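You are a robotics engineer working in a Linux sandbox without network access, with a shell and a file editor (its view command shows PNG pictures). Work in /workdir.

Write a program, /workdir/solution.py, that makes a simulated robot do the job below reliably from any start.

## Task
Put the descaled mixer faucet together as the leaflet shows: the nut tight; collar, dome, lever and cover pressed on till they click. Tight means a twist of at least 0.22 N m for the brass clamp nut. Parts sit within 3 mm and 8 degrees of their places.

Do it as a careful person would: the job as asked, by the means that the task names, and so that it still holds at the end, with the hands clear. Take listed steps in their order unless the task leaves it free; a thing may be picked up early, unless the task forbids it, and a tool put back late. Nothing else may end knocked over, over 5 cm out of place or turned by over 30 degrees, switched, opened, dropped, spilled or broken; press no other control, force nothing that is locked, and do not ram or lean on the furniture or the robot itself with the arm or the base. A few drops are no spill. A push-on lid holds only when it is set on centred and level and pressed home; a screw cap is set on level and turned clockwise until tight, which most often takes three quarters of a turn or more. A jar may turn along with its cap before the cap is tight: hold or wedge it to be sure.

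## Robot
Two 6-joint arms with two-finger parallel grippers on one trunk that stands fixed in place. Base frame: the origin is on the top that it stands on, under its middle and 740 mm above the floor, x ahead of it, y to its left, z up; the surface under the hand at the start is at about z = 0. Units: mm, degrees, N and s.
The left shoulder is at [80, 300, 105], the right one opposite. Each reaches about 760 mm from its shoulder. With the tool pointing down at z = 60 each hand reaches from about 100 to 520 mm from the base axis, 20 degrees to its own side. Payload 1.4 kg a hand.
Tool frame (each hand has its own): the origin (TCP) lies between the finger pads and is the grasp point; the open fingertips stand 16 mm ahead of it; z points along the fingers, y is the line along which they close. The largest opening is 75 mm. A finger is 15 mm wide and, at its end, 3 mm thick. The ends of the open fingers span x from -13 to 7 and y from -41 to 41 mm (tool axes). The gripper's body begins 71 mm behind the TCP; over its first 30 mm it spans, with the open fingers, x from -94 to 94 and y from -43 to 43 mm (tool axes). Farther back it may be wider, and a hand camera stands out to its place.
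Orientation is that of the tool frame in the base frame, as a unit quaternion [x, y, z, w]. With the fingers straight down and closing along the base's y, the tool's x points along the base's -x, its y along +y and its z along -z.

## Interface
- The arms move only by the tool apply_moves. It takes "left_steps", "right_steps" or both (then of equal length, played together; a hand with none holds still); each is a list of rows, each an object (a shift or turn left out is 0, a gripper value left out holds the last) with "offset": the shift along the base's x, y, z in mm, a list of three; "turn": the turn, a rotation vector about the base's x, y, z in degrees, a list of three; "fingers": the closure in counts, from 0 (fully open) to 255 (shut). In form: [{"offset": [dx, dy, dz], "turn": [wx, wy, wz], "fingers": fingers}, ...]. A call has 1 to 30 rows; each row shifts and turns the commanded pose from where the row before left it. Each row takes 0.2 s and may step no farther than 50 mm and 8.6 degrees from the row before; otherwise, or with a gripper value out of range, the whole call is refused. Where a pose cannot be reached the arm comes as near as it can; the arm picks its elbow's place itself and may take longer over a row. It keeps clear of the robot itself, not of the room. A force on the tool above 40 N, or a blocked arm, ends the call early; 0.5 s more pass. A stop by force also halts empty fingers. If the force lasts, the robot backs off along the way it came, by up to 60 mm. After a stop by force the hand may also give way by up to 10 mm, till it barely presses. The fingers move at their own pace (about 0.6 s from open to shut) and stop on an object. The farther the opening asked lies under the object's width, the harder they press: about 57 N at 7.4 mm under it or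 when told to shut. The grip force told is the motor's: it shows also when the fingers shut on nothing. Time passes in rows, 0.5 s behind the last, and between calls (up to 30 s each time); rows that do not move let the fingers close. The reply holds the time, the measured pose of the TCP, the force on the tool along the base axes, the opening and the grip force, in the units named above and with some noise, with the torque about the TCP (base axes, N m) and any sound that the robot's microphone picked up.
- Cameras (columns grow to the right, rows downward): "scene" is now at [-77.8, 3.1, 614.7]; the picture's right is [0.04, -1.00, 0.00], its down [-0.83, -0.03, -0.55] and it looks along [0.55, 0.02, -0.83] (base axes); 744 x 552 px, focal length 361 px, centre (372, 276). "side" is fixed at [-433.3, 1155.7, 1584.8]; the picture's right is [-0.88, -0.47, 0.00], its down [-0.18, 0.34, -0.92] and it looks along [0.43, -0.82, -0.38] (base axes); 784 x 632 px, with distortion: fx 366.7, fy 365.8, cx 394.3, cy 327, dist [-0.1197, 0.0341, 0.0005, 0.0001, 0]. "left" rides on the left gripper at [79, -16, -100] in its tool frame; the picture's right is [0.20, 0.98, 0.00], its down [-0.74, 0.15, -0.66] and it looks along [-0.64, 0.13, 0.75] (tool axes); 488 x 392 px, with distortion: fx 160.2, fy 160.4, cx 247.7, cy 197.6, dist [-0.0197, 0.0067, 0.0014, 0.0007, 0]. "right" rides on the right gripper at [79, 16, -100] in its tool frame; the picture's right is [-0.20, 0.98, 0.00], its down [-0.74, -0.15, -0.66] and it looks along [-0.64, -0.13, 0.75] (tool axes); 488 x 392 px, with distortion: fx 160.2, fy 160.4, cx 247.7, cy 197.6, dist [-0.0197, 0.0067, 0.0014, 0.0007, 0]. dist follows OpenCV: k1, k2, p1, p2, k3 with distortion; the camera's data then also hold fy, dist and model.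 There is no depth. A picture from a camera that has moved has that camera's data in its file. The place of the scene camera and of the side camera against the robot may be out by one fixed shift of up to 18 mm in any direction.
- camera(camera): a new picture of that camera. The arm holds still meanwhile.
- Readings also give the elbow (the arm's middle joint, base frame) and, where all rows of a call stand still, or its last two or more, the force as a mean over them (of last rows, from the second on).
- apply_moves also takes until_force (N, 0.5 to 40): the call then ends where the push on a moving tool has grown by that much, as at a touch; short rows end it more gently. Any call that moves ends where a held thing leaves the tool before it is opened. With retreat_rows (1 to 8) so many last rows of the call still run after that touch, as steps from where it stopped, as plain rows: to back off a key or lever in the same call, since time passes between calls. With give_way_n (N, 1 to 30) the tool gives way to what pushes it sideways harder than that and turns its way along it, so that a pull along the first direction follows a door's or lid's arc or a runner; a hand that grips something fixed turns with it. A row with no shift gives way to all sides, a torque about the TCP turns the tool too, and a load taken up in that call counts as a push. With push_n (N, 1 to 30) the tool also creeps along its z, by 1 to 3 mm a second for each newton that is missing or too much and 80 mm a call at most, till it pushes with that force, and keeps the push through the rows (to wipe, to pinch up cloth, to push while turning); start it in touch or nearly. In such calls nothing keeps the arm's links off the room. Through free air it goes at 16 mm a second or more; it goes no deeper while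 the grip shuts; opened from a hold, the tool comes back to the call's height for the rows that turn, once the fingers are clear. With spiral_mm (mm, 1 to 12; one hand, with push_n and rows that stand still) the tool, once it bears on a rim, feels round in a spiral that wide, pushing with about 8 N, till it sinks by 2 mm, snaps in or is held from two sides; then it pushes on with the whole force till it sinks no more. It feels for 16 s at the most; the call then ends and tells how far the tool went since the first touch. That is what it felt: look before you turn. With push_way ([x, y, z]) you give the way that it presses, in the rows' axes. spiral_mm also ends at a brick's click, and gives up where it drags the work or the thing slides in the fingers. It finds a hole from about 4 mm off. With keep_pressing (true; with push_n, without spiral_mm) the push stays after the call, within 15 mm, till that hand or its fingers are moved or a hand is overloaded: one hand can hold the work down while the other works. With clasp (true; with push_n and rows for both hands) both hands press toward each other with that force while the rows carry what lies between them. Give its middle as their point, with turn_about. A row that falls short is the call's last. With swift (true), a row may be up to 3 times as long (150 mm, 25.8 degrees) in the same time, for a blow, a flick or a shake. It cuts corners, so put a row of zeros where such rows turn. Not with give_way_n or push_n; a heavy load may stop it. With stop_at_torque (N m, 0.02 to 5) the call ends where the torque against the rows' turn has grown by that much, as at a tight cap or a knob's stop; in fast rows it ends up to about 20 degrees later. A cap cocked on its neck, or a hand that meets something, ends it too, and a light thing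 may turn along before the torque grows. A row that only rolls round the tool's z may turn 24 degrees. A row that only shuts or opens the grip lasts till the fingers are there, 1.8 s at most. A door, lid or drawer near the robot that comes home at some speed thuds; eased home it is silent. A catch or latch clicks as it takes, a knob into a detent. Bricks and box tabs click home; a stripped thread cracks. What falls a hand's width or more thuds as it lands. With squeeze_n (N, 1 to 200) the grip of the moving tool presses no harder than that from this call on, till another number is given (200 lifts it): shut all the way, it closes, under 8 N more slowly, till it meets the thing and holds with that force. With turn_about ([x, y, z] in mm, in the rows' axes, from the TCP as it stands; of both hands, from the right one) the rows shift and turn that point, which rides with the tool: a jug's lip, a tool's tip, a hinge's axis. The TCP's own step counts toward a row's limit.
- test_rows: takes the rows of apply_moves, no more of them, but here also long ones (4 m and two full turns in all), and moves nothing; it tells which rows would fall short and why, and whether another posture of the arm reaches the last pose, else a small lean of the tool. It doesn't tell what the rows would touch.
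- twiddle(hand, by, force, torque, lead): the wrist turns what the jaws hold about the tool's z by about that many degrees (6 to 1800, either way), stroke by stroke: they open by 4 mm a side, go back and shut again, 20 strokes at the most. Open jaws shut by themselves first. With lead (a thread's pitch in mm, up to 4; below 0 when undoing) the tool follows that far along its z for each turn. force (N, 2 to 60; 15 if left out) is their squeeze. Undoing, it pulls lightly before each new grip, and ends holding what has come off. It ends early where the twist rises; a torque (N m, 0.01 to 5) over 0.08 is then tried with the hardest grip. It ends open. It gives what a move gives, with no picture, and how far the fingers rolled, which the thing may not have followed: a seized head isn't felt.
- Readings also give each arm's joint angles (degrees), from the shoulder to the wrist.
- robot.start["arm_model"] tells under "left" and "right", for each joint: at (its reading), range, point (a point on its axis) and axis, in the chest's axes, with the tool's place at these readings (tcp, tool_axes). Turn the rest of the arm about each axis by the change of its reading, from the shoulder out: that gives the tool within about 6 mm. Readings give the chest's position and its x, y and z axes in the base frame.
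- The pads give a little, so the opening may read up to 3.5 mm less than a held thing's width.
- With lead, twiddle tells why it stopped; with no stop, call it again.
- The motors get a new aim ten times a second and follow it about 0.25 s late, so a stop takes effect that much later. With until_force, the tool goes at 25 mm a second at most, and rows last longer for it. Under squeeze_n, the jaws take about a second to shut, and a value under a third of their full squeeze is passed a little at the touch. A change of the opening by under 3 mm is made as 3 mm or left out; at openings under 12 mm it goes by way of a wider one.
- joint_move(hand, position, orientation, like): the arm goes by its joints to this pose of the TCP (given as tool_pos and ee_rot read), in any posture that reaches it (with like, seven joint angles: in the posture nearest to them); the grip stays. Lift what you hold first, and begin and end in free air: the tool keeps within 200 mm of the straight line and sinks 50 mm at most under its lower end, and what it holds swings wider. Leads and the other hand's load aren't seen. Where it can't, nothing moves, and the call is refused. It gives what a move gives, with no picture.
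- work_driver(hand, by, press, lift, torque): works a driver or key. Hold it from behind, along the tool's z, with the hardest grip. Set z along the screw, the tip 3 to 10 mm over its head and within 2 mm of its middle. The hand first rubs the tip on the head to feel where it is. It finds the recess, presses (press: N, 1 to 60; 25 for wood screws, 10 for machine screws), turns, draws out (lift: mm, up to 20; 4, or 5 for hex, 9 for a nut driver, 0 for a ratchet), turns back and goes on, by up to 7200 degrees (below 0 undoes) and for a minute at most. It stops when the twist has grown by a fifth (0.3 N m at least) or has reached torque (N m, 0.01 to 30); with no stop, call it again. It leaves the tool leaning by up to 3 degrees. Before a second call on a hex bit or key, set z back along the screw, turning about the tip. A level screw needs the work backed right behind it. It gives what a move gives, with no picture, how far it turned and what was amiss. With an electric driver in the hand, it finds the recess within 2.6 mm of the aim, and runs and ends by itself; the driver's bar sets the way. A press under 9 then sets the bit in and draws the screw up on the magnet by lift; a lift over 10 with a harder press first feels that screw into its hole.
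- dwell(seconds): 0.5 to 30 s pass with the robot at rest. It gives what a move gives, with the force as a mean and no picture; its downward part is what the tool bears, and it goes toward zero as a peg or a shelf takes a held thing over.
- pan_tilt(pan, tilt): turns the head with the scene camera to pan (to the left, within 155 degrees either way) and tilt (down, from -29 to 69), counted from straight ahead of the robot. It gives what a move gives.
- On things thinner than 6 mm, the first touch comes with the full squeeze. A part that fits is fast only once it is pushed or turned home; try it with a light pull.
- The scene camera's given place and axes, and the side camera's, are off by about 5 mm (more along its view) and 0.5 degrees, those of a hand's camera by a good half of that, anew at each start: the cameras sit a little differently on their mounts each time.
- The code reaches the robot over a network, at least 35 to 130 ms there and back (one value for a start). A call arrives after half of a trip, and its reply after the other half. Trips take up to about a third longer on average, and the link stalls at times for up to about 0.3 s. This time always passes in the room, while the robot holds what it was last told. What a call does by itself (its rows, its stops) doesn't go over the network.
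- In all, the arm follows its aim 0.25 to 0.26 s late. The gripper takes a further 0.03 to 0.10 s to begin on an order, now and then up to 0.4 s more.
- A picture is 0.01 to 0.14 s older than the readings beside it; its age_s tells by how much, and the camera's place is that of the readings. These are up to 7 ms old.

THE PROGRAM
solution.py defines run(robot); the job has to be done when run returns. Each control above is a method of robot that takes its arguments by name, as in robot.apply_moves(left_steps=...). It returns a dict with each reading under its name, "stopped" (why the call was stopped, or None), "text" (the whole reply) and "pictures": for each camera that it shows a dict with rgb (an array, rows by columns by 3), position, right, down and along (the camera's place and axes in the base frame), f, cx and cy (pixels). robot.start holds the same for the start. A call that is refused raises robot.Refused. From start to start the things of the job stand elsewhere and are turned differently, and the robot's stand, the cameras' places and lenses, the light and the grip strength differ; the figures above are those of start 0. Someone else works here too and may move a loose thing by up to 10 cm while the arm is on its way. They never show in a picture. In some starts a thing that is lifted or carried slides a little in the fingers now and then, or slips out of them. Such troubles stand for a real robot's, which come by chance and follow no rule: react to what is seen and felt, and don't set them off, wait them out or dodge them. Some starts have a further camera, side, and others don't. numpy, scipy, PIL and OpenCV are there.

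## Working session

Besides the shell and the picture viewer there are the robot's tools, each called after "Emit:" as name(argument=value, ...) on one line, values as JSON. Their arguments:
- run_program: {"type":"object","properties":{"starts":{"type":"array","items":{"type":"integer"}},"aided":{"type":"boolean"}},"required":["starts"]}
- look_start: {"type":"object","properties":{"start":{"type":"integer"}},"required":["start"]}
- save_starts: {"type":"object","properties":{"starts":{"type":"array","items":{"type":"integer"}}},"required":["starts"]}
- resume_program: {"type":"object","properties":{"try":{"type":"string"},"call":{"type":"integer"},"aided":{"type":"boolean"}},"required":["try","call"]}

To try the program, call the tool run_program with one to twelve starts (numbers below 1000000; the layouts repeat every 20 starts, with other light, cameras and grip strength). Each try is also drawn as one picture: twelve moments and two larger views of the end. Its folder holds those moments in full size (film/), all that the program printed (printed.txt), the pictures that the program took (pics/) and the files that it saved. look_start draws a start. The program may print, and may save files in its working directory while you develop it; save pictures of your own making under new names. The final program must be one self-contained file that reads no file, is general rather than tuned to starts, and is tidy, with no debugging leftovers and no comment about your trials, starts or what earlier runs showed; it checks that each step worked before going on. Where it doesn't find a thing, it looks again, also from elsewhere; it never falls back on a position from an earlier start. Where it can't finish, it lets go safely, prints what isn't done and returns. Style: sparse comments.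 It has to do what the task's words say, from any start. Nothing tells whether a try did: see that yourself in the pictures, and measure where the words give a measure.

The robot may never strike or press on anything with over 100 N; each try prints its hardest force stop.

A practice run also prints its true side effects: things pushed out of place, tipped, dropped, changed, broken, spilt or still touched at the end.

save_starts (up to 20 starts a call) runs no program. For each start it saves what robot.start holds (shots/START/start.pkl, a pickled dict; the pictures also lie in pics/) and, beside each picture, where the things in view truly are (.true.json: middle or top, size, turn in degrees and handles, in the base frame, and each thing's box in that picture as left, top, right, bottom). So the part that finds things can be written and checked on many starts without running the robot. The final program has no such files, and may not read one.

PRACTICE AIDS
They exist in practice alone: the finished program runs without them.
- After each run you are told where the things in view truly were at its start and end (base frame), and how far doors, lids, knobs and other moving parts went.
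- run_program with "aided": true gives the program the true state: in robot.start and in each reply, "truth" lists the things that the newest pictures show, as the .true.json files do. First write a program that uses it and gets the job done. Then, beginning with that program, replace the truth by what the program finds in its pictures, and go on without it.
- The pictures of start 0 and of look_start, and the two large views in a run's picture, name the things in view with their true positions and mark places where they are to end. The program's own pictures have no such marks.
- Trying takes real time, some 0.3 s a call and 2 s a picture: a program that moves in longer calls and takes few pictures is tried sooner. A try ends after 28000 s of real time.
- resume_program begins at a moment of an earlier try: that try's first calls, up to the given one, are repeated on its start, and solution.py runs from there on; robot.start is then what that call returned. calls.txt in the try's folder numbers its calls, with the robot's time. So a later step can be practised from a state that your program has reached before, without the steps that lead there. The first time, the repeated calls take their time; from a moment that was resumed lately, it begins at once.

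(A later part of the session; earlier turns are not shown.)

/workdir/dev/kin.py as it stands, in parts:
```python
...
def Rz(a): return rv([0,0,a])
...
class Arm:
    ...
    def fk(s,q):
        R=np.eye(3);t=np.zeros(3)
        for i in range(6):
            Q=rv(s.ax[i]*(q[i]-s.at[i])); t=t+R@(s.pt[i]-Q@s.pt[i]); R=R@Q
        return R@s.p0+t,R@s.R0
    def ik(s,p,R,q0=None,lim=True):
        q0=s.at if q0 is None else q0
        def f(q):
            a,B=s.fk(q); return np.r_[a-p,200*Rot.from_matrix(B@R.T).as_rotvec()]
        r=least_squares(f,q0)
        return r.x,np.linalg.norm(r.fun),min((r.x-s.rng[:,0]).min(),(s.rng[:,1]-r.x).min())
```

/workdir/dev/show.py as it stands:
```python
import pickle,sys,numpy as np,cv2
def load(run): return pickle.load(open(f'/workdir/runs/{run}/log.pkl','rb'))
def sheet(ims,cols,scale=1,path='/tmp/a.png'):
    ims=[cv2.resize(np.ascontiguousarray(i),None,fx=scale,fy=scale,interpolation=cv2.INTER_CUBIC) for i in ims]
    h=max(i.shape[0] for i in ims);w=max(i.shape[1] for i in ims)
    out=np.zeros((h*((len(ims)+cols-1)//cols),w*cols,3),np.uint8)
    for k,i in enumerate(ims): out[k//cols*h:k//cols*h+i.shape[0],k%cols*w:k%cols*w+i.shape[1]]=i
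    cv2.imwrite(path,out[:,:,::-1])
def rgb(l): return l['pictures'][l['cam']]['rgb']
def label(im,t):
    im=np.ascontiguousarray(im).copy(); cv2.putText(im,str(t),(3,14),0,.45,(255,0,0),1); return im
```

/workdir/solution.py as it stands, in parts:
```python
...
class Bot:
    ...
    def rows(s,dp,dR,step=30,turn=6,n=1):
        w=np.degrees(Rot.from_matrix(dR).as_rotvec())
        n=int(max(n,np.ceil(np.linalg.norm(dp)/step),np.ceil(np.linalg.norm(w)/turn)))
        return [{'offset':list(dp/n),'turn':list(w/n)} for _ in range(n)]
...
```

```bash
cd /workdir/dev; head -16 ../runs/005_start12/printed.txt; python3 -c "
from show import *
d=load('005_start12')
I=[rgb(l)[::-1,::-1] for l in d['log']]
sheet([I[0],I[4],I[6],I[8],I[1],I[3],I[5],I[7]],4,.85)
"; python3 -c "import matplotlib; print(matplotlib.__version__)"
cat > an3.py <<'EOF'
from kin import *
import pickle
np.set_printoptions(precision=1,suppress=True,linewidth=200)
d=pickle.load(open('../runs/005_start12/log.pkl','rb')); A=Arm(d['start'],'right')
tr=pickle.load(open('../runs/005_start12/tr.pkl','rb'))
for i,((p,R),r) in enumerate(tr):
    qc=A.ik(p,R)[0]; pm=np.array(r['right_tool_pos']); qm=A.ik(pm,Rot.from_quat(r['right_ee_rot']).as_matrix())[0]
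    if i<34 or 60<i<100: print(i,p,pm,'qc',qc,'e',qm-qc,'rd',np.array(r['right_joint angles'])[J]-qm)
EOF
python3 an3.py
```

```text
right go [ 380. -290.  230.] err [-3.4 -0.4 -0.6] [0.2 1.6 0.8] F [4.3, -3.1, 5.0] None []
left go [380. 290. 230.] err [-2.9  0.1 -2.9] [-0.3  2.  -0.7] F [3.4, 1.7, 5.2] None []
right go [330. -70. 260.] err [-0.7  2.1 -0.4] [ 1.  -0.4  1.5] F [-2.9, -6.0, -8.0] None []
left go [310.  20. 330.] err [ -1.3   6.6 -10.3] [1.3 2.1 2.3] F [-3.2, 3.6, -5.2] None []
0 75.1 0.0
80 51.0 0.0
180 22.0 0.0
255 0.0 42.1
left go [260.  60. 330.] err [ 4.6 -4.6  6.9] [-0.7 -1.   0.6] F [2.1, -2.5, 4.7] None []
left go [330. 290. 250.] err [ 2.  -7.2  4.3] [-0.2 -1.6 -2.5] F [-1.6, -1.2, -1.4] None []
right go [340. -20. 200.] err [-7.5 -6.1 -0.8] [-1.   0.5 -1.5] F [-6.6, -3.9, -4.3] None []
right go [342. -20. 200.] err [-8.  -6.1 -1.1] [-0.9  0.5 -0.4] F [-6.4, -4.3, -6.1] None []
right go [344. -20. 200.] err [-7.8 -6.  -1.3] [-0.9  0.5 -0.4] F [-7.3, -5.0, -5.6] None []
right go [346. -20. 200.] err [-7.9 -5.8  0.1] [-0.6  0.3 -0.5] F [-8.6, -4.8, -5.9] None []
right go [348. -20. 200.] err [-8.5 -5.7 -1.2] [-0.8  0.5 -0.5] F [-7.5, -4.7, -5.3] None []
right go [350. -20. 200.] err [-8.3 -5.4 -0.8] [-0.7  0.4 -0.5] F [-6.8, -6.0, -6.1] None []
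0 [340. -20. 200.] [332.5 -26.1 199.2] qc [45.  11.  77.6 61.4 90.  -0. ] e [ 0.5 -1.2  1.2  1.   1.3  1.6] rd [ 0.  -0.   0.   0.   0.1  0.1]
1 [340. -20. 200.] [332.  -25.5 199.3] qc [45.  11.  77.6 61.4 90.  -0. ] e [ 0.5 -1.2  1.3  1.   0.6  0.6] rd [ 0.1 -0.  -0.1 -0.   0.1  0. ]
2 [340. -20. 200.] [332.2 -25.5 199.4] qc [45.  11.  77.6 61.4 90.  -0. ] e [ 0.4 -1.2  1.2  1.   0.6  0.6] rd [ 0.1 -0.1  0.  -0.1  0.1  0. ]
3 [340. -20. 200.] [332.4 -25.5 199.5] qc [45.  11.  77.6 61.4 90.  -0. ] e [ 0.4 -1.2  1.3  0.9  0.7  0.7] rd [-0.   0.  -0.1  0.1  0.  -0. ]
4 [342. -20. 200.] [334.  -26.1 198.9] qc [44.7 11.3 77.2 61.4 89.9 -0.2] e [ 0.4 -1.4  1.6  0.7  0.6  0.6] rd [ 0.1  0.1 -0.1  0.1  0.1  0. ]
5 [344. -20. 200.] [336.2 -26.  198.7] qc [44.5 11.7 76.8 61.5 89.8 -0.4] e [ 0.4 -1.4  1.6  0.7  0.6  0.6] rd [ 0.   0.1 -0.2  0.1  0.   0.1]
6 [346. -20. 200.] [338.1 -25.8 200.1] qc [44.3 12.  76.4 61.6 89.6 -0.6] e [ 0.4 -1.6  1.7  0.6  0.6  0.6] rd [ 0.   0.  -0.1  0.1  0.  -0. ]
7 [348. -20. 200.] [339.5 -25.7 198.8] qc [44.1 12.4 76.  61.7 89.5 -0.8] e [ 0.5 -1.5  1.8  0.6  0.7  0.7] rd [-0.1  0.  -0.1  0.  -0.   0. ]
8 [350. -20. 200.] [341.7 -25.4 199.2] qc [43.8 12.7 75.6 61.7 89.4 -1. ] e [ 0.5 -1.5  1.8  0.5  0.6  0.7] rd [ 0.1  0.  -0.1  0.1  0.   0. ]
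9 [352. -20. 200.] [343.9 -24.5 200.2] qc [43.6 13.  75.1 61.8 89.3 -1.2] e [ 0.6 -1.5  1.6  0.5  0.8  0.8] rd [-0.   0.1 -0.1  0.  -0.1 -0.1]
10 [354. -20. 200.] [346.4 -24.9 199.7] qc [43.4 13.4 74.7 61.9 89.2 -1.4] e [ 0.5 -1.5  1.8  0.3  0.7  0.7] rd [ 0.   0.  -0.1  0.1 -0.   0. ]
11 [352. -20. 200.] [346.4 -24.8 200. ] qc [43.6 13.  75.1 61.8 89.3 -1.2] e [ 0.3 -1.2  1.2  0.5  0.6  0.5] rd [ 0.   0.  -0.1 -0.  -0.1 -0. ]
12 [350. -20. 200.] [346.4 -24.7 200.1] qc [43.8 12.7 75.6 61.7 89.4 -1. ] e [ 0.1 -0.8  0.8  0.6  0.5  0.3] rd [ 0.  -0.  -0.  -0.  -0.1 -0. ]
13 [348. -20. 200.] [346.  -24.2 200.1] qc [44.1 12.4 76.  61.7 89.5 -0.8] e [-0.1 -0.5  0.4  0.6  0.3  0.1] rd [ 0.1  0.  -0.1  0.   0.1  0.1]
14 [346. -20. 200.] [345.5 -23.7 200.2] qc [44.3 12.  76.4 61.6 89.6 -0.6] e [-0.2 -0.1 -0.1  0.7  0.2 -0.1] rd [ 0.   0.   0.1 -0.   0.   0.1]
15 [344. -20. 200.] [344.9 -23.4 200.3] qc [44.5 11.7 76.8 61.5 89.8 -0.4] e [-0.4  0.2 -0.4  0.8  0.1 -0.2] rd [ 0. -0.  0. -0. -0. -0.]
16 [342. -20. 200.] [344.5 -23.5 199.8] qc [44.7 11.3 77.2 61.4 89.9 -0.2] e [-0.6  0.5 -0.8  0.9 -0.  -0.5] rd [ 0.  -0.   0.1 -0.   0.1  0.1]
17 [340. -20. 200.] [343.9 -22.7 199.6] qc [45.  11.  77.6 61.4 90.  -0. ] e [-0.6  0.8 -1.1  0.9 -0.1 -0.6] rd [-0.  -0.1  0.  -0.  -0.   0. ]
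18 [338. -20. 200.] [341.5 -23.3 196.2] qc [45.2 10.7 78.  61.3 90.1  0.2] e [-0.7  1.1 -0.8  0.9 -0.3 -0.8] rd [ 0.1  0.1 -0.   0.1  0.1  0.1]
19 [336. -20. 200.] [339.6 -23.3 193.6] qc [45.4 10.4 78.4 61.2 90.2  0.4] e [-0.8  1.4 -0.8  1.1 -0.4 -1. ] rd [ 0.  -0.1  0.1  0.   0.1  0. ]
20 [334. -20. 200.] [337.4 -21.9 193.1] qc [45.7 10.  78.8 61.2 90.3  0.6] e [-0.6  1.7 -1.   1.1 -0.4 -0.9] rd [ 0.  -0.   0.1 -0.   0.  -0. ]
21 [332. -20. 200.] [335.6 -22.7 193.4] qc [45.9  9.7 79.2 61.1 90.5  0.8] e [-0.8  1.4 -0.7  0.9 -0.5 -1. ] rd [ 0.   0.1 -0.2  0.1  0.1  0.1]
22 [330. -20. 200.] [333.3 -22.  193.1] qc [46.1  9.4 79.5 61.1 90.6  1. ] e [-0.7  1.7 -1.   1.1 -0.7 -1. ] rd [ 0.1 -0.1  0.   0.   0.2  0.1]
23 [328. -20. 200.] [331.  -22.4 193.2] qc [46.4  9.1 79.9 61.  90.7  1.2] e [-0.8  1.5 -0.8  1.1 -0.7 -1. ] rd [ 0.1 -0.1  0.1 -0.   0.   0.1]
24 [326. -20. 200.] [328.3 -21.3 192.7] qc [46.6  8.8 80.3 61.  90.8  1.4] e [-0.7  1.5 -0.6  0.8 -0.9 -0.9] rd [ 0.   0.1 -0.2  0.2  0.1  0. ]
25 [328. -20. 200.] [328.1 -21.4 193. ] qc [46.4  9.1 79.9 61.  90.7  1.2] e [-0.4  1.1 -0.2  0.8 -0.8 -0.7] rd [ 0.   0.1 -0.2  0.1  0.1  0. ]
26 [330. -20. 200.] [328.3 -21.5 192.9] qc [46.1  9.4 79.5 61.1 90.6  1. ] e [-0.2  0.8  0.1  0.8 -0.7 -0.5] rd [ 0.1  0.1 -0.2  0.2  0.1  0. ]
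27 [332. -20. 200.] [329.2 -22.1 193. ] qc [45.9  9.7 79.2 61.1 90.5  0.8] e [-0.1  0.6  0.4  0.8 -0.5 -0.3] rd [-0. -0. -0.  0.  0.  0.]
28 [334. -20. 200.] [329.7 -22.6 193. ] qc [45.7 10.  78.8 61.2 90.3  0.6] e [ 0.   0.3  0.8  0.8 -0.4 -0.1] rd [-0.  -0.  -0.   0.1  0.1  0. ]
29 [336. -20. 200.] [330.1 -22.8 193.1] qc [45.4 10.4 78.4 61.2 90.2  0.4] e [ 0.2 -0.   1.1  0.7 -0.3  0. ] rd [ 0.1  0.1 -0.1  0.  -0.   0.1]
30 [338. -20. 200.] [330.2 -22.8 193.2] qc [45.2 10.7 78.  61.3 90.1  0.2] e [ 0.4 -0.3  1.4  0.7 -0.2  0.2] rd [ 0.1  0.  -0.   0.   0.   0. ]
31 [340. -20. 200.] [332.4 -23.  195.6] qc [45.  11.  77.6 61.4 90.  -0. ] e [ 0.4 -0.7  1.4  0.6 -0.1  0.5] rd [ 0.   0.1 -0.1  0.1 -0.  -0.1]
32 [340. -18. 200.] [333.  -22.1 197.7] qc [45.2 11.3 77.2 61.4 90.1  0.2] e [ 0.2 -1.   1.5  0.5 -0.1  0.3] rd [-0.   0.1 -0.1  0.1 -0.1 -0.1]
33 [340. -16. 200.] [332.9 -21.4 198.3] qc [45.4 11.7 76.8 61.5 90.2  0.4] e [ 0.1 -1.4  1.8  0.4 -0.3  0.1] rd [ 0.   0.1 -0.2  0.1  0.1  0.1]
61 [340. -20. 204.] [339.9 -26.2 201.8] qc [45.  11.3 76.3 62.4 90.  -0. ] e [-0.6 -0.9  1.6 -0.4 -0.1 -0.7] rd [ 0.  -0.1 -0.   0.  -0.   0.1]
62 [340. -20. 206.] [341.4 -24.7 206.3] qc [45.  11.4 75.7 62.9 90.  -0. ] e [-0.6 -1.2  1.6 -1.  -0.1 -0.7] rd [ 0.   0.1 -0.2  0.2 -0.  -0. ]
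63 [340. -20. 208.] [342.1 -23.9 209.7] qc [45.  11.6 75.1 63.4 90.  -0. ] e [-0.6 -1.2  1.4 -1.2 -0.  -0.7] rd [-0.  -0.  -0.1  0.  -0.   0. ]
64 [340. -20. 210.] [342.  -24.1 212. ] qc [45.  11.7 74.4 63.9 90.  -0. ] e [-0.6 -1.3  1.5 -1.2 -0.2 -0.6] rd [ 0.1  0.   0.  -0.   0.1 -0.1]
65 [340. -20. 212.] [341.5 -24.3 213.9] qc [45.  11.9 73.7 64.4 90.  -0. ] e [-0.6 -1.4  1.7 -1.3 -0.1 -0.6] rd [ 0.  -0.  -0.1  0.1  0.1 -0.1]
66 [340. -20. 214.] [341.8 -23.8 216.4] qc [45.  12.  73.1 64.9 90.  -0. ] e [-0.5 -1.4  1.5 -1.3 -0.1 -0.7] rd [-0.   0.1 -0.1  0.1  0.   0. ]
67 [340. -20. 212.] [341.5 -23.9 216.3] qc [45.  11.9 73.7 64.4 90.  -0. ] e [-0.5 -1.2  0.8 -0.7 -0.2 -0.7] rd [-0.  -0.1 -0.1  0.1  0.1  0. ]
68 [340. -20. 210.] [341.4 -23.9 216.3] qc [45.  11.7 74.4 63.9 90.  -0. ] e [-0.5 -1.1  0.2 -0.2 -0.1 -0.7] rd [ 0.1 -0.  -0.1  0.1  0.1  0. ]
69 [340. -20. 208.] [341.3 -23.8 216.2] qc [45.  11.6 75.1 63.4 90.  -0. ] e [-0.5 -0.9 -0.4  0.3 -0.1 -0.7] rd [ 0.  -0.  -0.1  0.   0.1 -0. ]
70 [340. -20. 206.] [341.3 -23.7 216. ] qc [45.  11.4 75.7 62.9 90.  -0. ] e [-0.5 -0.8 -1.   0.8 -0.1 -0.7] rd [ 0.  -0.  -0.2  0.1  0.  -0. ]
71 [340. -20. 204.] [340.5 -24.7 212.3] qc [45.  11.3 76.3 62.4 90.  -0. ] e [-0.5 -0.6 -1.   1.1 -0.1 -0.7] rd [ 0.  -0.  -0.   0.1  0.   0. ]
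72 [340. -20. 202.] [340.5 -24.5 209.7] qc [45.  11.1 77.  61.9 90.  -0. ] e [-0.5 -0.4 -1.2  1.4 -0.1 -0.7] rd [-0.  -0.1  0.1 -0.1 -0.  -0. ]
73 [340. -20. 200.] [340.4 -24.4 206. ] qc [45.  11.  77.6 61.4 90.  -0. ] e [-0.5 -0.4 -0.8  1.1 -0.1 -0.6] rd [-0.   0.  -0.1  0.1  0.  -0. ]
74 [340. -20. 198.] [340.5 -24.2 203.2] qc [45.  10.9 78.2 60.9 90.  -0. ] e [-0.4 -0.3 -0.9  1.2 -0.  -0.6] rd [-0.1 -0.  -0.   0.1 -0.1 -0.1]
75 [340. -20. 196.] [340.9 -23.8 201.1] qc [45.  10.8 78.8 60.4 90.  -0. ] e [-0.4 -0.2 -1.   1.2 -0.  -0.6] rd [-0.1 -0.  -0.   0.1 -0.1 -0.1]
76 [340. -20. 194.] [340.5 -24.2 196.9] qc [45.  10.7 79.4 59.9 90.  -0. ] e [-0.4 -0.1 -0.7  1.1 -0.1 -0.7] rd [ 0.1  0.  -0.   0.1 -0.   0. ]
77 [340. -20. 192.] [340.9 -23.5 195.9] qc [45.  10.5 80.  59.4 90.  -0. ] e [-0.4  0.  -1.   1.2 -0.1 -0.6] rd [ 0.1  0.  -0.1  0.   0.  -0.1]
78 [340. -20. 190.] [340.6 -23.8 191.6] qc [45.  10.4 80.6 58.9 90.  -0. ] e [-0.4  0.1 -0.6  1.  -0.1 -0.6] rd [ 0.   0.1 -0.1  0.2  0.   0.1]
79 [340. -20. 188.] [340.8 -23.5 188.7] qc [45.  10.3 81.2 58.4 90.  -0. ] e [-0.4  0.3 -0.7  1.1 -0.2 -0.6] rd [ 0.1 -0.   0.1 -0.1  0.1  0.1]
80 [340. -20. 186.] [340.8 -23.6 186.2] qc [45.  10.2 81.8 57.9 90.  -0. ] e [-0.5  0.2 -0.6  1.  -0.2 -0.6] rd [ 0.1  0.  -0.1  0.1  0.1  0.1]
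81 [340. -20. 188.] [341.  -23.4 186.3] qc [45.  10.3 81.2 58.4 90.  -0. ] e [-0.5  0.2 -0.1  0.6 -0.2 -0.6] rd [ 0.1  0.  -0.   0.   0.1  0.1]
82 [340. -20. 190.] [341.  -23.4 186.4] qc [45.  10.4 80.6 58.9 90.  -0. ] e [-0.5  0.1  0.5  0.1 -0.2 -0.6] rd [ 0.1  0.  -0.  -0.   0.1  0.1]
83 [340. -20. 192.] [340.9 -23.3 186.5] qc [45.  10.5 80.  59.4 90.  -0. ] e [-0.4  0.   1.  -0.4 -0.2 -0.6] rd [0.1 0.  0.  0.1 0.1 0. ]
84 [340. -20. 194.] [341.  -23.2 186.7] qc [45.  10.7 79.4 59.9 90.  -0. ] e [-0.4 -0.1  1.7 -0.9 -0.1 -0.6] rd [ 0.   0.1 -0.1  0.2  0.   0. ]
85 [340. -20. 196.] [341.8 -22.1 190.1] qc [45.  10.8 78.8 60.4 90.  -0. ] e [-0.4 -0.2  1.5 -1.2 -0.2 -0.7] rd [ 0.   0.   0.  -0.   0.2  0.2]
86 [340. -20. 198.] [341.9 -22.  193.6] qc [45.  10.9 78.2 60.9 90.  -0. ] e [-0.4 -0.2  1.3 -1.  -0.2 -0.7] rd [ 0.  -0.1  0.1 -0.1  0.1  0.1]
87 [340. -20. 200.] [341.6 -22.4 195.9] qc [45.  11.  77.6 61.4 90.  -0. ] e [-0.4 -0.5  1.6 -1.2 -0.3 -0.7] rd [ 0.1  0.1 -0.1  0.   0.2  0.1]
88 [341.  -21.1 215.1] [343.5 -21.  214.7] qc [44.9 11.1 74.2 63.8 90.1 -1. ] e [-0.4 -0.6  1.1 -1.5 -0.2  0.2] rd [ 0.   0.  -0.1  0.1  0.   0.1]
89 [350.4 -12.4 204.4] [349.5 -12.8 206.2] qc [45.9 15.3 70.9 64.6 92.7 -0.6] e [-0.4 -1.2  1.4 -1.2 -1.2 -0.1] rd [-0.  -0.2  0.2 -0.1  0.   0.1]
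90 [321.4 -21.8 200. ] [321.7 -24.4 194.4] qc [48.   8.1 80.9 61.3 93.3  2.2] e [-0.6  1.3 -0.8  1.5 -0.9 -1.3] rd [-0.  -0.1  0.1 -0.2 -0.1 -0.1]
91 [343.3 -11.7 209. ] [335.4 -20.7 203.8] qc [45.  10.6 77.1 59.5 88.8 -0.1] e [ 0.3 -1.2  1.9  1.1  1.3  1. ] rd [ 0.1  0.  -0.1  0.1  0.1  0. ]
92 [347.2 -19.2 204.1] [342.5 -15.1 206.1] qc [45.1 13.3 73.7 63.7 91.5 -1.3] e [ 0.3 -1.6  2.  -2.  -1.3  0.9] rd [ 0.   0.1 -0.1  0.1 -0.  -0. ]
93 [331.9 -21.7 208.7] [338.2 -18.3 202.8] qc [45.1  9.5 77.5 62.5 88.8  0. ] e [ 0.2  1.8 -0.9 -0.3  1.  -0.6] rd [-0.   0.  -0.  -0.   0.   0.1]
94 [334.8 -21.  216.3] [333.5 -21.7 210.1] qc [44.9  7.1 79.7 59.3 88.  -2.5] e [ 0.4  1.3 -0.8  1.5  1.1  1.1] rd [ 0.   0.1 -0.1  0.1  0.   0. ]
95 [350.8 -13.7 212.1] [351.8 -11.8 214.8] qc [43.3 17.8 65.3 69.6 85.9 -4.2] e [ 0.4 -1.6  2.2 -2.6  0.8  0.7] rd [ 0.  0. -0.  0.  0.  0.]
96 [354.4  -9.5 212.9] [351.6 -13.2 215.6] qc [45.2 18.2 64.8 68.7 90.9 -1.8] e [-0.7 -1.5  1.5 -0.5 -1.8 -1.1] rd [ 0.   0.  -0.   0.   0.2  0.1]
97 [329.7 -16.8 213.4] [326.8 -21.5 204.8] qc [47.1  8.1 78.8 60.5 92.4  2.5] e [-0.5  1.7 -1.2  2.9 -1.3 -1.5] rd [ 0.  -0.1  0.  -0.1 -0.  -0. ]
98 [336.5 -29.4 223.9] [337.8 -27.  231.3] qc [44.5 12.  70.3 68.9 90.2 -0.1] e [ 0.4 -1.9  1.6 -2.6  0.9  1. ] rd [ 0.1 -0.1 -0.  -0.   0.1  0.1]
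99 [352.7  -9.4 215.1] [354.1  -8.9 215.1] qc [46.  19.9 61.5 71.7 92.4 -1.8] e [-0.6 -1.   1.6 -1.8 -1.   1.1] rd [ 0.   0.1 -0.1  0.1  0.   0. ]Traceback (most recent call last):
  File "<string>", line 1, in <module>
    import matplotlib; print(matplotlib.__version__)
    ^^^^^^^^^^^^^^^^^
ModuleNotFoundError: No module named 'matplotlib'
```

View /tmp/a.png

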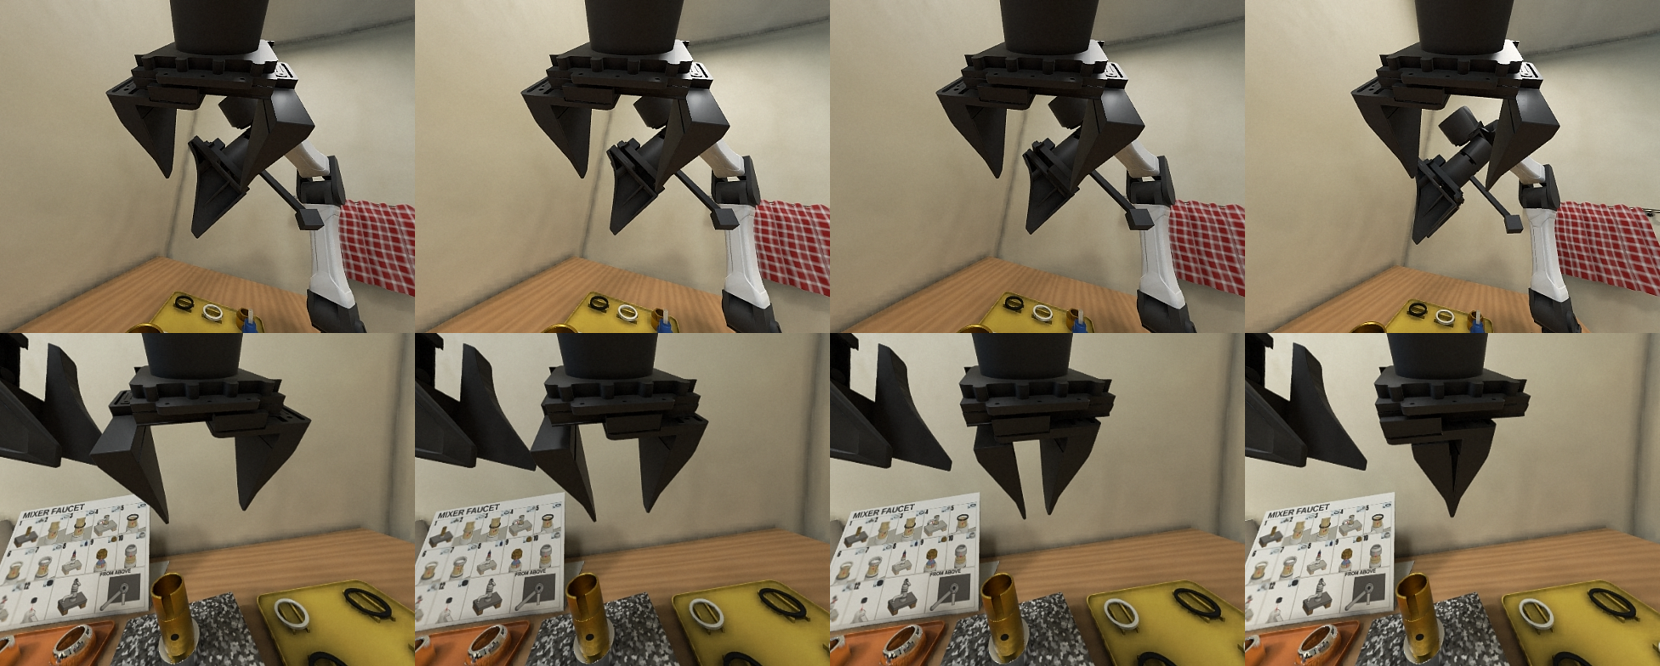

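```bash
cd /workdir/dev; cat > an3.py <<'EOF'
from kin import *
import pickle
np.set_printoptions(precision=2,suppress=True,linewidth=200)
d=pickle.load(open('../runs/005_start12/log.pkl','rb')); A=Arm(d['start'],'right')
tr=pickle.load(open('../runs/005_start12/tr.pkl','rb'))
def jac(q):
    p,R=A.fk(q); Jm=np.zeros((6,6))
    for j in range(6):
        q2=q.copy(); q2[j]+=1e-3; p2,R2=A.fk(q2)
        Jm[:3,j]=(p2-p)/1000/np.radians(1e-3); Jm[3:,j]=Rot.from_matrix(R2@R.T).as_rotvec()/np.radians(1e-3)
    return Jm
E=[];T=[]
for i,((p,R),r) in enumerate(tr):
    qc=A.ik(p,R)[0]; pm=np.array(r['right_tool_pos']); qm=A.ik(pm,Rot.from_quat(r['right_ee_rot']).as_matrix())[0]
    E.append(qm-qc); T.append(jac(qm).T@np.r_[r['right_ft_force'],r['right_moment']])
E=np.array(E);T=np.array(T)
for j in range(6):
    c=np.polyfit(np.radians(E[:88,j]),T[:88,j],1); print(j,c,np.std(T[:88,j]-np.polyval(c,np.radians(E[:88,j]))),np.percentile(T[:,j],[5,95]))
for i in list(range(0,30,2))+list(range(88,100)): print(E[i],T[i])
for k in range(3):
  st=pickle.load(open(f'../shots/{k}/start.pkl','rb'))
  for h in ['left','right']:
    A=Arm(st,h); print(h,A.fk(np.array([0,0,90,90,90,0.]))[0],A.fk(np.array([45,10,70,60,80,30.]))[0])
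EOF
python3 an3.py
```

```text
0 [50.    0.08] 0.2254699045296946 [-0.66  0.66]
1 [-49.85   0.05] 0.7673592394966234 [-1.32  1.82]
2 [132.58  -0.54] 0.7180484979006742 [-3.22  3.63]
3 [-87.51   1.03] 1.5170398445108508 [-2.42  2.61]
4 [-12.48   0.04] 0.15863445793074787 [-0.29  0.32]
5 [10.44  0.02] 0.039458143215669095 [-0.16  0.17]
[ 0.5  -1.18  1.24  1.02  1.27  1.64] [ 0.62  1.02  2.75  2.19 -0.21  0.14]
[ 0.43 -1.16  1.18  1.01  0.6   0.58] [ 0.38  1.24  2.51  1.79 -0.16  0.11]
[ 0.4  -1.4   1.63  0.74  0.64  0.58] [ 0.45  1.65  3.33  2.34 -0.14  0.14]
[ 0.4  -1.57  1.65  0.59  0.65  0.64] [ 0.9   1.36  3.54  2.74 -0.36  0.21]
[ 0.46 -1.54  1.81  0.5   0.64  0.7 ] [ 0.07  1.49  3.52  2.64 -0.02  0.11]
[ 0.47 -1.54  1.78  0.31  0.73  0.68] [ 0.79  2.01  3.78  2.6  -0.29  0.17]
[ 0.05 -0.79  0.75  0.6   0.52  0.32] [ 0.17  0.89  2.07  1.56 -0.04  0.11]
[-0.23 -0.13 -0.06  0.72  0.21 -0.14] [-0.1  -0.42 -0.37 -0.06  0.07  0.05]
[-0.57  0.49 -0.76  0.91 -0.03 -0.53] [ 0.19 -1.1  -2.29 -1.58 -0.06 -0.02]
[-0.72  1.05 -0.78  0.94 -0.26 -0.83] [-0.3  -1.16 -3.13 -2.35  0.17 -0.12]
[-0.61  1.68 -0.99  1.13 -0.37 -0.87] [-0.4  -0.92 -3.08 -2.41  0.23 -0.16]
[-0.75  1.66 -0.96  1.14 -0.72 -1.02] [-0.32 -1.17 -3.27 -2.46  0.08 -0.11]
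[-0.67  1.46 -0.57  0.83 -0.91 -0.94] [-0.37 -1.02 -3.16 -2.4   0.19 -0.16]
[-0.2   0.81  0.15  0.77 -0.68 -0.54] [-0.17 -0.47 -1.61 -1.24  0.05 -0.07]
[ 0.03  0.27  0.75  0.76 -0.39 -0.11] [ 0.24  0.3   0.45  0.29 -0.13  0.08]
[-0.37 -0.57  1.13 -1.47 -0.23  0.19] [-0.32  1.51  2.61  1.62  0.1   0.04]
[-0.42 -1.17  1.37 -1.2  -1.2  -0.13] [-0.35  2.03  3.83  2.62  0.04 -0.02]
[-0.56  1.3  -0.84  1.55 -0.93 -1.26] [-0.51 -1.11 -2.93 -2.12  0.2  -0.14]
[ 0.33 -1.19  1.93  1.14  1.32  0.99] [-0.22  1.03  2.57  1.99  0.12  0.06]
[ 0.27 -1.6   2.01 -1.97 -1.27  0.88] [ 0.57  1.4   3.08  2.18 -0.34  0.14]
[ 0.18  1.76 -0.9  -0.3   1.   -0.58] [ 0.24 -1.14 -3.21 -2.55 -0.03  0.  ]
[ 0.42  1.29 -0.79  1.49  1.12  1.08] [ 0.34 -1.19 -2.84 -2.02 -0.11  0.12]
[ 0.36 -1.62  2.15 -2.62  0.85  0.75] [ 0.69  1.86  3.26  2.22 -0.18  0.18]
[-0.7  -1.52  1.52 -0.5  -1.8  -1.1 ] [-0.38  1.73  3.59  2.71  0.13 -0.12]
[-0.55  1.69 -1.16  2.9  -1.31 -1.51] [-0.3  -0.95 -2.74 -2.05  0.11 -0.15]
[ 0.38 -1.93  1.6  -2.62  0.88  0.98] [ 0.63  0.81  2.63  2.15 -0.26  0.17]
[-0.59 -0.97  1.63 -1.77 -0.97  1.06] [-0.42  2.52  3.7   2.35  0.    0.06]
left [281.02 299.86 188.84] [319.77 -31.41 263.08]
right [ 280.97 -300.12  188.78] [319.75  31.14 263.  ]
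left [280.84 299.86 188.62] [319.58 -31.38 262.84]
right [ 280.84 -300.08  188.62] [319.63  31.16 262.84]
left [281.06 300.1  188.8 ] [319.9  -31.12 263.02]
right [ 281.08 -299.95  188.85] [319.85  31.28 263.02]
```

```bash
cd /workdir/dev
cat > meas.py <<'EOF'
from kin import *
from show import *
import cv2
np.set_printoptions(precision=2,suppress=True,linewidth=200)
class Shot:
    def __init__(s,pic):
        s.rgb=pic['rgb']; s.p=np.array(pic['position'],float)
        s.R=Rot.from_matrix(np.array([pic['right'],pic['down'],pic['along']]).T).as_matrix()
        s.f=np.array([pic['f'],pic.get('fy',pic['f'])]); s.c=np.array([pic['cx'],pic['cy']]); s.k=np.array(pic.get('dist',[0]*5),float)
        s.p0,s.R0=s.p.copy(),s.R.copy()
    def px(s,C):
        x=C[...,:2]/np.maximum(C[...,2:],1); r2=np.minimum((x**2).sum(-1,keepdims=True),6); k=s.k
        a,b=x[...,:1],x[...,1:]
        d=x*(1+k[0]*r2+k[1]*r2**2)+np.concatenate([2*k[2]*a*b+k[3]*(r2+2*a*a),k[2]*(r2+2*b*b)+2*k[3]*a*b],-1)
        return d*s.f+s.c-OFF
    def project(s,P): return s.px((np.asarray(P,float)-s.p)@s.R)
    def ray(s,uv):
        K=np.array([[s.f[0],0,s.c[0]-OFF],[0,s.f[1],s.c[1]-OFF],[0,0,1]])
        x=cv2.undistortPoints(np.array(uv,float).reshape(-1,1,2),K,s.k).reshape(-1,2)
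        return np.c_[x,np.ones(len(x))]@s.R.T
    def hit(s,uv,z):
        d=s.ray(uv); return s.p+d*((z-s.p[2])/d[:,2:])
OFF=0.5
def overlay(sh,Ps,box=None,sc=3,flip=True):
    im=cv2.resize(sh.rgb,None,fx=sc,fy=sc,interpolation=cv2.INTER_CUBIC)
    cols=[(255,0,0),(0,255,0),(0,255,255),(255,0,255)]
    for k,P in enumerate(Ps):
        for u in (sh.project(P)+.5)*sc-.5:
            if abs(u).max()<1e4: cv2.circle(im,(int(round(u[0])),int(round(u[1]))),0 if sc<3 else 1,cols[k%4],-1)
    if flip: im=im[::-1,::-1]
    if box: im=im[box[1]*sc:box[3]*sc,box[0]*sc:box[2]*sc]
    return im
def circ(c,r,z,n=48):
    a=np.linspace(0,2*np.pi,n,endpoint=False); return np.c_[c[0]+r*np.cos(a),c[1]+r*np.sin(a),np.full(n,z)]
def rect(c,yaw,w,h,z,n=25):
    k=np.array([[w,h],[-w,h],[-w,-h],[w,-h],[w,h]])/2
    P=np.concatenate([np.linspace(k[i],k[i+1],n) for i in range(4)])
    return np.c_[P,np.full(len(P),z)]@Rz(yaw).T+[c[0],c[1],0]
EOF
cat > t1.py <<'EOF'
from meas import *
d=load('004_start0')
ims=[]
for i in [11,12,16,30]:
    l=d['log'][i]; sh=Shot(l['pictures'][l['cam']]); B=[335,11]
    ims.append(overlay(sh,[rect(B,-115,200,140,55),circ(B,21,159),circ(B,27,72),rect([358,-267],-92,240,270,12)],(0,150,488,392),2))
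sheet(ims,2,.8)
EOF
python3 t1.py
```

```text
(no output)
```

View /tmp/a.png

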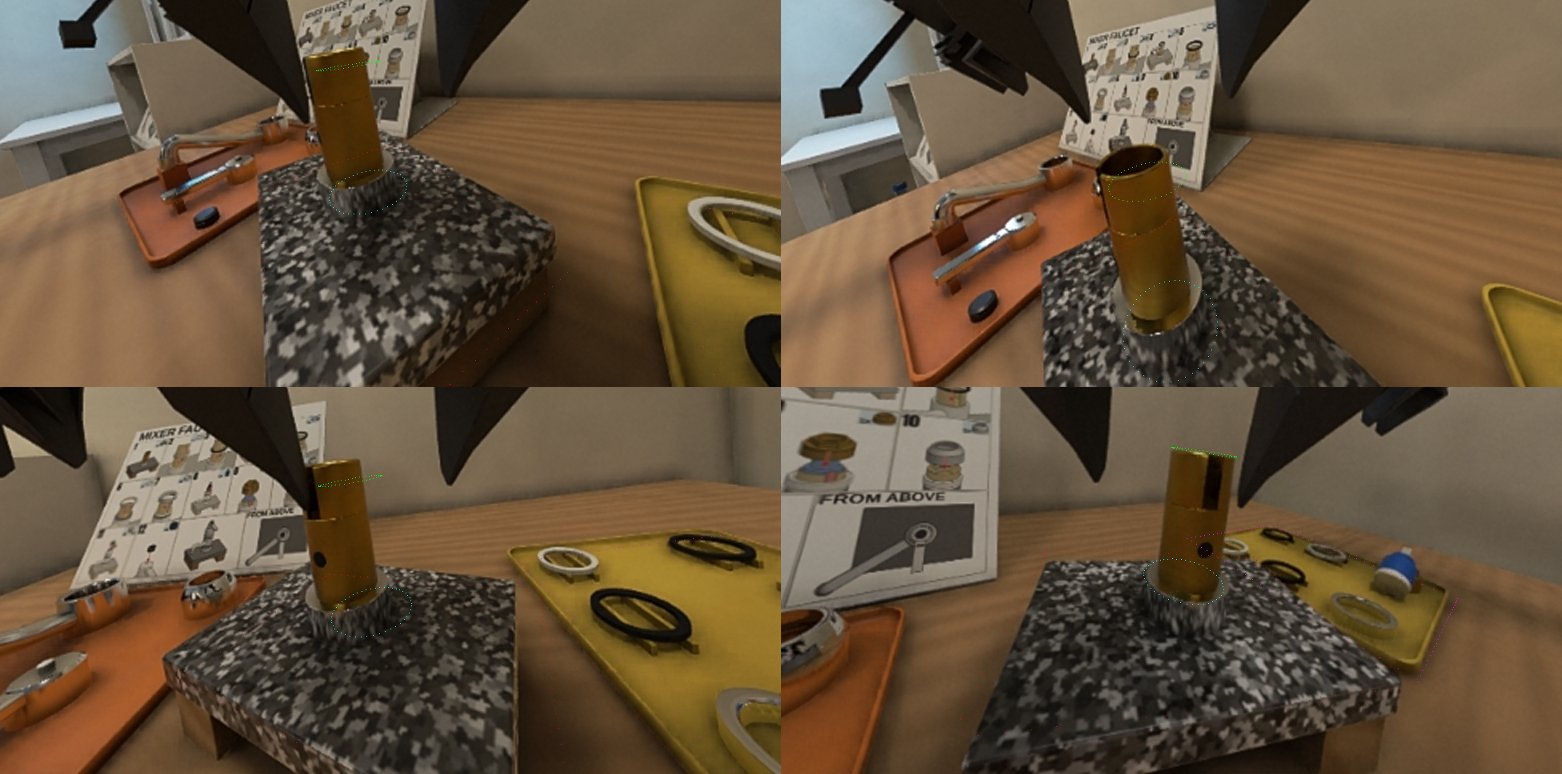

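```bash
cd /workdir/dev; python3 -c "
from show import *
ims=[]
for i in range(20):
    s=pickle.load(open(f'../shots/{i}/start.pkl','rb'))
    ims.append(label(np.hstack([s['pictures'][h]['rgb'][::-1,::-1][160:] for h in ['left','right']]),i))
sheet(ims,3,.55)
"
```

```text
(no output)
```

View /tmp/a.png

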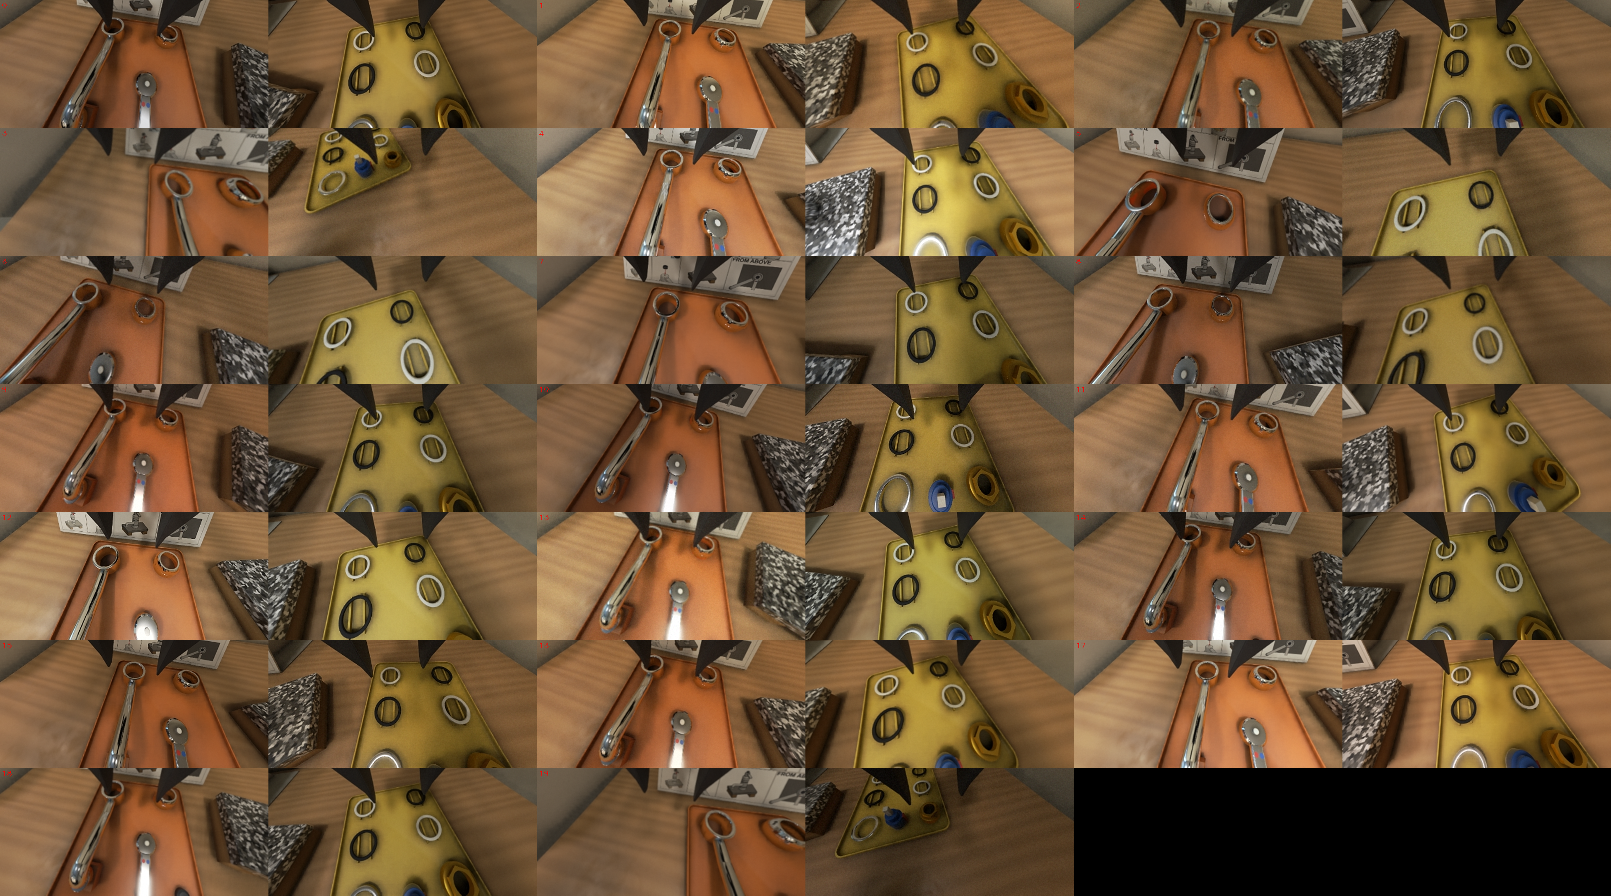

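```bash
cd /workdir/dev; cat > motion.py <<'EOF'
import numpy as np
import cv2
from scipy.spatial.transform import Rotation

UP = np.array([0.0, 0.0, 1.0])
JOINTS = [0, 1, 3, 4, 5, 6]


def rot(degrees):
    return cv2.Rodrigues(np.radians(np.asarray(degrees, float)))[0]


def rotvec(R):
    return np.degrees(Rotation.from_matrix(R).as_rotvec())


def yawed(angle):
    return rot([0, 0, angle])


def leaning(yaw, lean):
    """Tool orientation: fingers down, leaning toward the heading yaw."""
    return yawed(yaw) @ rot([0, -lean, 0]) @ np.diag([-1.0, 1.0, -1.0])


class Arm:
    def __init__(self, robot, side):
        self.robot, self.side = robot, side
        model, chest = robot.start["arm_model"][side], np.array(robot.start["chest position"])
        self.rest = np.array(model["at"])[JOINTS]
        self.range = np.array(model["range"])[JOINTS]
        self.points = np.array(model["point"])[JOINTS] + chest
        self.axes = np.array(model["axis"])[JOINTS]
        self.axes /= np.linalg.norm(self.axes, axis=1, keepdims=True)
        self.tcp = np.array(model["tcp"]) + chest
        self.tool = Rotation.from_matrix(np.array(model["tool_axes"]).T).as_matrix()
        self.q = self.rest
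        self.read(robot.start)
        self.cmd = self.q.copy()
        self.way = np.zeros(6)
        self.play = np.tile([0.0, 0.0], (6, 1))
        self.play[:, 1] = [0.57, 1.48, 1.25, 1.2, 0.65, 0.65]
        self.play_cov = np.tile(np.diag([0.3, 0.05]), (6, 1, 1))

    def fk(self, q, jacobian=False):
        R, t, axes, points = np.eye(3), np.zeros(3), [], []
        for axis, point, angle in zip(self.axes, self.points, q - self.rest):
            axes.append(R @ axis)
            points.append(R @ point + t)
            turn = rot(axis * angle)
            t, R = t + R @ (point - turn @ point), R @ turn
        p, R = R @ self.tcp + t, R @ self.tool
        if not jacobian:
            return p, R
        return p, R, np.vstack([np.radians(np.cross(axes, p - np.array(points))).T, np.array(axes).T])

    def ik(self, p, R, q=None):
        q = np.array(self.q if q is None else q)
        for _ in range(40):
            p0, R0, jac = self.fk(q, True)
            miss = np.r_[p - p0, rotvec(R @ R0.T)]
            if abs(miss).max() < 0.005:
                return q
            step = np.linalg.solve(jac.T @ jac + 1e-4 * np.eye(6), jac.T @ miss)
            q = q + step / max(1.0, abs(step).max() / 20)
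        return None

    def read(self, reply):
        self.reply = reply
        self.p = np.array(reply[self.side + "_tool_pos"])
        self.R = Rotation.from_quat(reply[self.side + "_ee_rot"]).as_matrix()
        self.force = np.array(reply[self.side + "_ft_force"])
        self.opening = reply[self.side + "_opening"]
        angles = np.array(reply[self.side + "_joint angles"])[JOINTS]
        q = self.ik(self.p, self.R, angles)
        self.q = angles if q is None else q

    def play_rows(self, commands, rest=3, **options):
        rows, (p0, R0) = [], self.fk(self.cmd)
        for q in commands:
            p, R = self.fk(q)
            turn = rotvec(R @ R0.T)
            n = int(max(np.linalg.norm(p - p0) / 49, np.linalg.norm(turn) / 8.5)) + 1
            rows += [{"offset": list((p - p0) / n), "turn": list(turn / n)}] * n
            p0, R0 = p, R
        rows += [{}] * rest
        for i in range(0, len(rows), 30):
            self.read(self.robot.apply_moves(**{self.side + "_steps": rows[i:i + 30]}, **options))
            if self.reply["stopped"]:
                print("STOPPED", self.reply["text"])
                break
        self.cmd = np.array(commands[-1])

    def follow(self, path, rest=3, dead=0.06):
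        at, cmd, commands = self.q.copy(), self.cmd.copy(), []
        moved = np.zeros(6, bool)
        for q in path:
            moving = abs(q - at) > dead
            self.way = np.where(moving, np.sign(q - at), self.way)
            at = np.where(moving, q, at)
            cmd = np.where(moving, q + self.play[:, 0] + self.way * self.play[:, 1], cmd)
            commands.append(cmd)
            moved |= moving
        travel = abs(path[-1] - self.q).max()
        self.play_rows(commands, rest)
        self.play_cov[:, 0, 0] += 0.003 + min(0.2, (travel / 60) ** 2)
        self.play_cov[:, 1, 1] += 0.001 + min(0.05, (travel / 150) ** 2)
        for j in np.flatnonzero(moved):
            h, cov = np.array([1, self.way[j]]), self.play_cov[j]
            gain = cov @ h / (h @ cov @ h + 0.03)
            self.play[j] += gain * (at[j] - self.q[j])
            cov -= np.outer(gain, h @ cov)

    def line(self, p, R, step=30, turn=6):
        w = rotvec(R @ self.R.T)
        n = int(max(np.linalg.norm(p - self.p) / step, np.linalg.norm(w) / turn)) + 1
        path = [self.q]
        for k in np.arange(1, n + 1) / n:
            q = self.ik(self.p + k * (p - self.p), rot(k * w) @ self.R, path[-1])
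            if q is None:
                return None
            path.append(q)
        return path[1:]

    def go(self, p, R, **kw):
        self.follow(self.line(np.array(p, float), R, **kw))

    def grip(self, opening, **options):
        self.read(self.robot.apply_moves(**{self.side + "_steps": [{"fingers": 255 * (1 - opening / 75)}]}, **options))
EOF
cat > ex4.py <<'EOF'
import pickle,time
np.set_printoptions(precision=2,suppress=True,linewidth=200)
CAM={'left':np.array([79,-16,-100.]),'right':np.array([79,16,-100.])}
def run(robot):
    t0=time.time()
    T={}
    for t in robot.start['truth']: T.setdefault(t['name'],[]).append(np.array(t['centre']))
    log=[]
    L,Rr=Arm(robot,'left'),Arm(robot,'right')
    def snap(a,tag):
        r=robot.camera(camera=a.side); log.append(dict(tag=tag,cam=a.side,pictures=r['pictures'],truth=r['truth'],q=a.q.copy(),way=a.way.copy(),p=a.p,R=a.R,opening=a.opening))
    def go(a,p,R,tag=None,n=1):
        p=np.array(p,float)
        for k in range(n):
            if a.line(p,R) is None: print('no path',tag); return
            a.go(p,R); print(a.side,tag,p,'err',a.p-p,rotvec(a.R@R.T),'lim',min((a.q-a.range[:,0]).min(),(a.range[:,1]-a.q).min()).round())
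        if tag: snap(a,tag)
    B=T['faucet body'][0]
    for a,s in((Rr,-1),(L,1)):
        go(a,a.p+[-20,0,70],leaning(0,20))
        go(a,[260,s*300,235],leaning(0,22),'survey')
        go(a,[240,s*200,245],leaning(-s*30,25),'survey2')
        go(a,[260,s*300,235],leaning(0,22))
    for a,s,names in((Rr,-1,['white glide ring','chrome collar','brass clamp nut']),(L,1,['chrome dome','mixer lever','grey screw cover'])):
        for n in names:
            c=T[n][0] if n in T else T['mixer lever'][0]+[-30,-63,0]
            yaw=np.degrees(np.arctan2(c[1]-s*300,c[0]-60))
            go(a,[c[0]-10,c[1],100],leaning(yaw,25),n,2)
        go(a,[260,s*300,235],leaning(0,22))
        yaw=np.degrees(np.arctan2(B[1]-s*300,B[0]-60))
        go(a,[B[0],B[1],235],leaning(yaw,32),'post235',2)
        go(a,[B[0],B[1],185],leaning(yaw,30),'post185',3)
        go(a,[B[0],B[1],235],leaning(yaw,32))
        go(a,B*[1,1,0]+yawed(yaw)@[-70,0,200],leaning(yaw,35),'watch')
        go(a,B*[1,1,0]+yawed(yaw+s*30)@[-50,0,210],leaning(yaw+s*30,35),'watch')
        go(a,[260,s*300,235],leaning(0,22))
        print(a.play.T)
    pickle.dump({'start':dict(robot.start),'log':log},open('log.pkl','wb'))
    print('wall',time.time()-t0)
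EOF
cat motion.py ex4.py > ../solution.py
```

```text
(no output)
```

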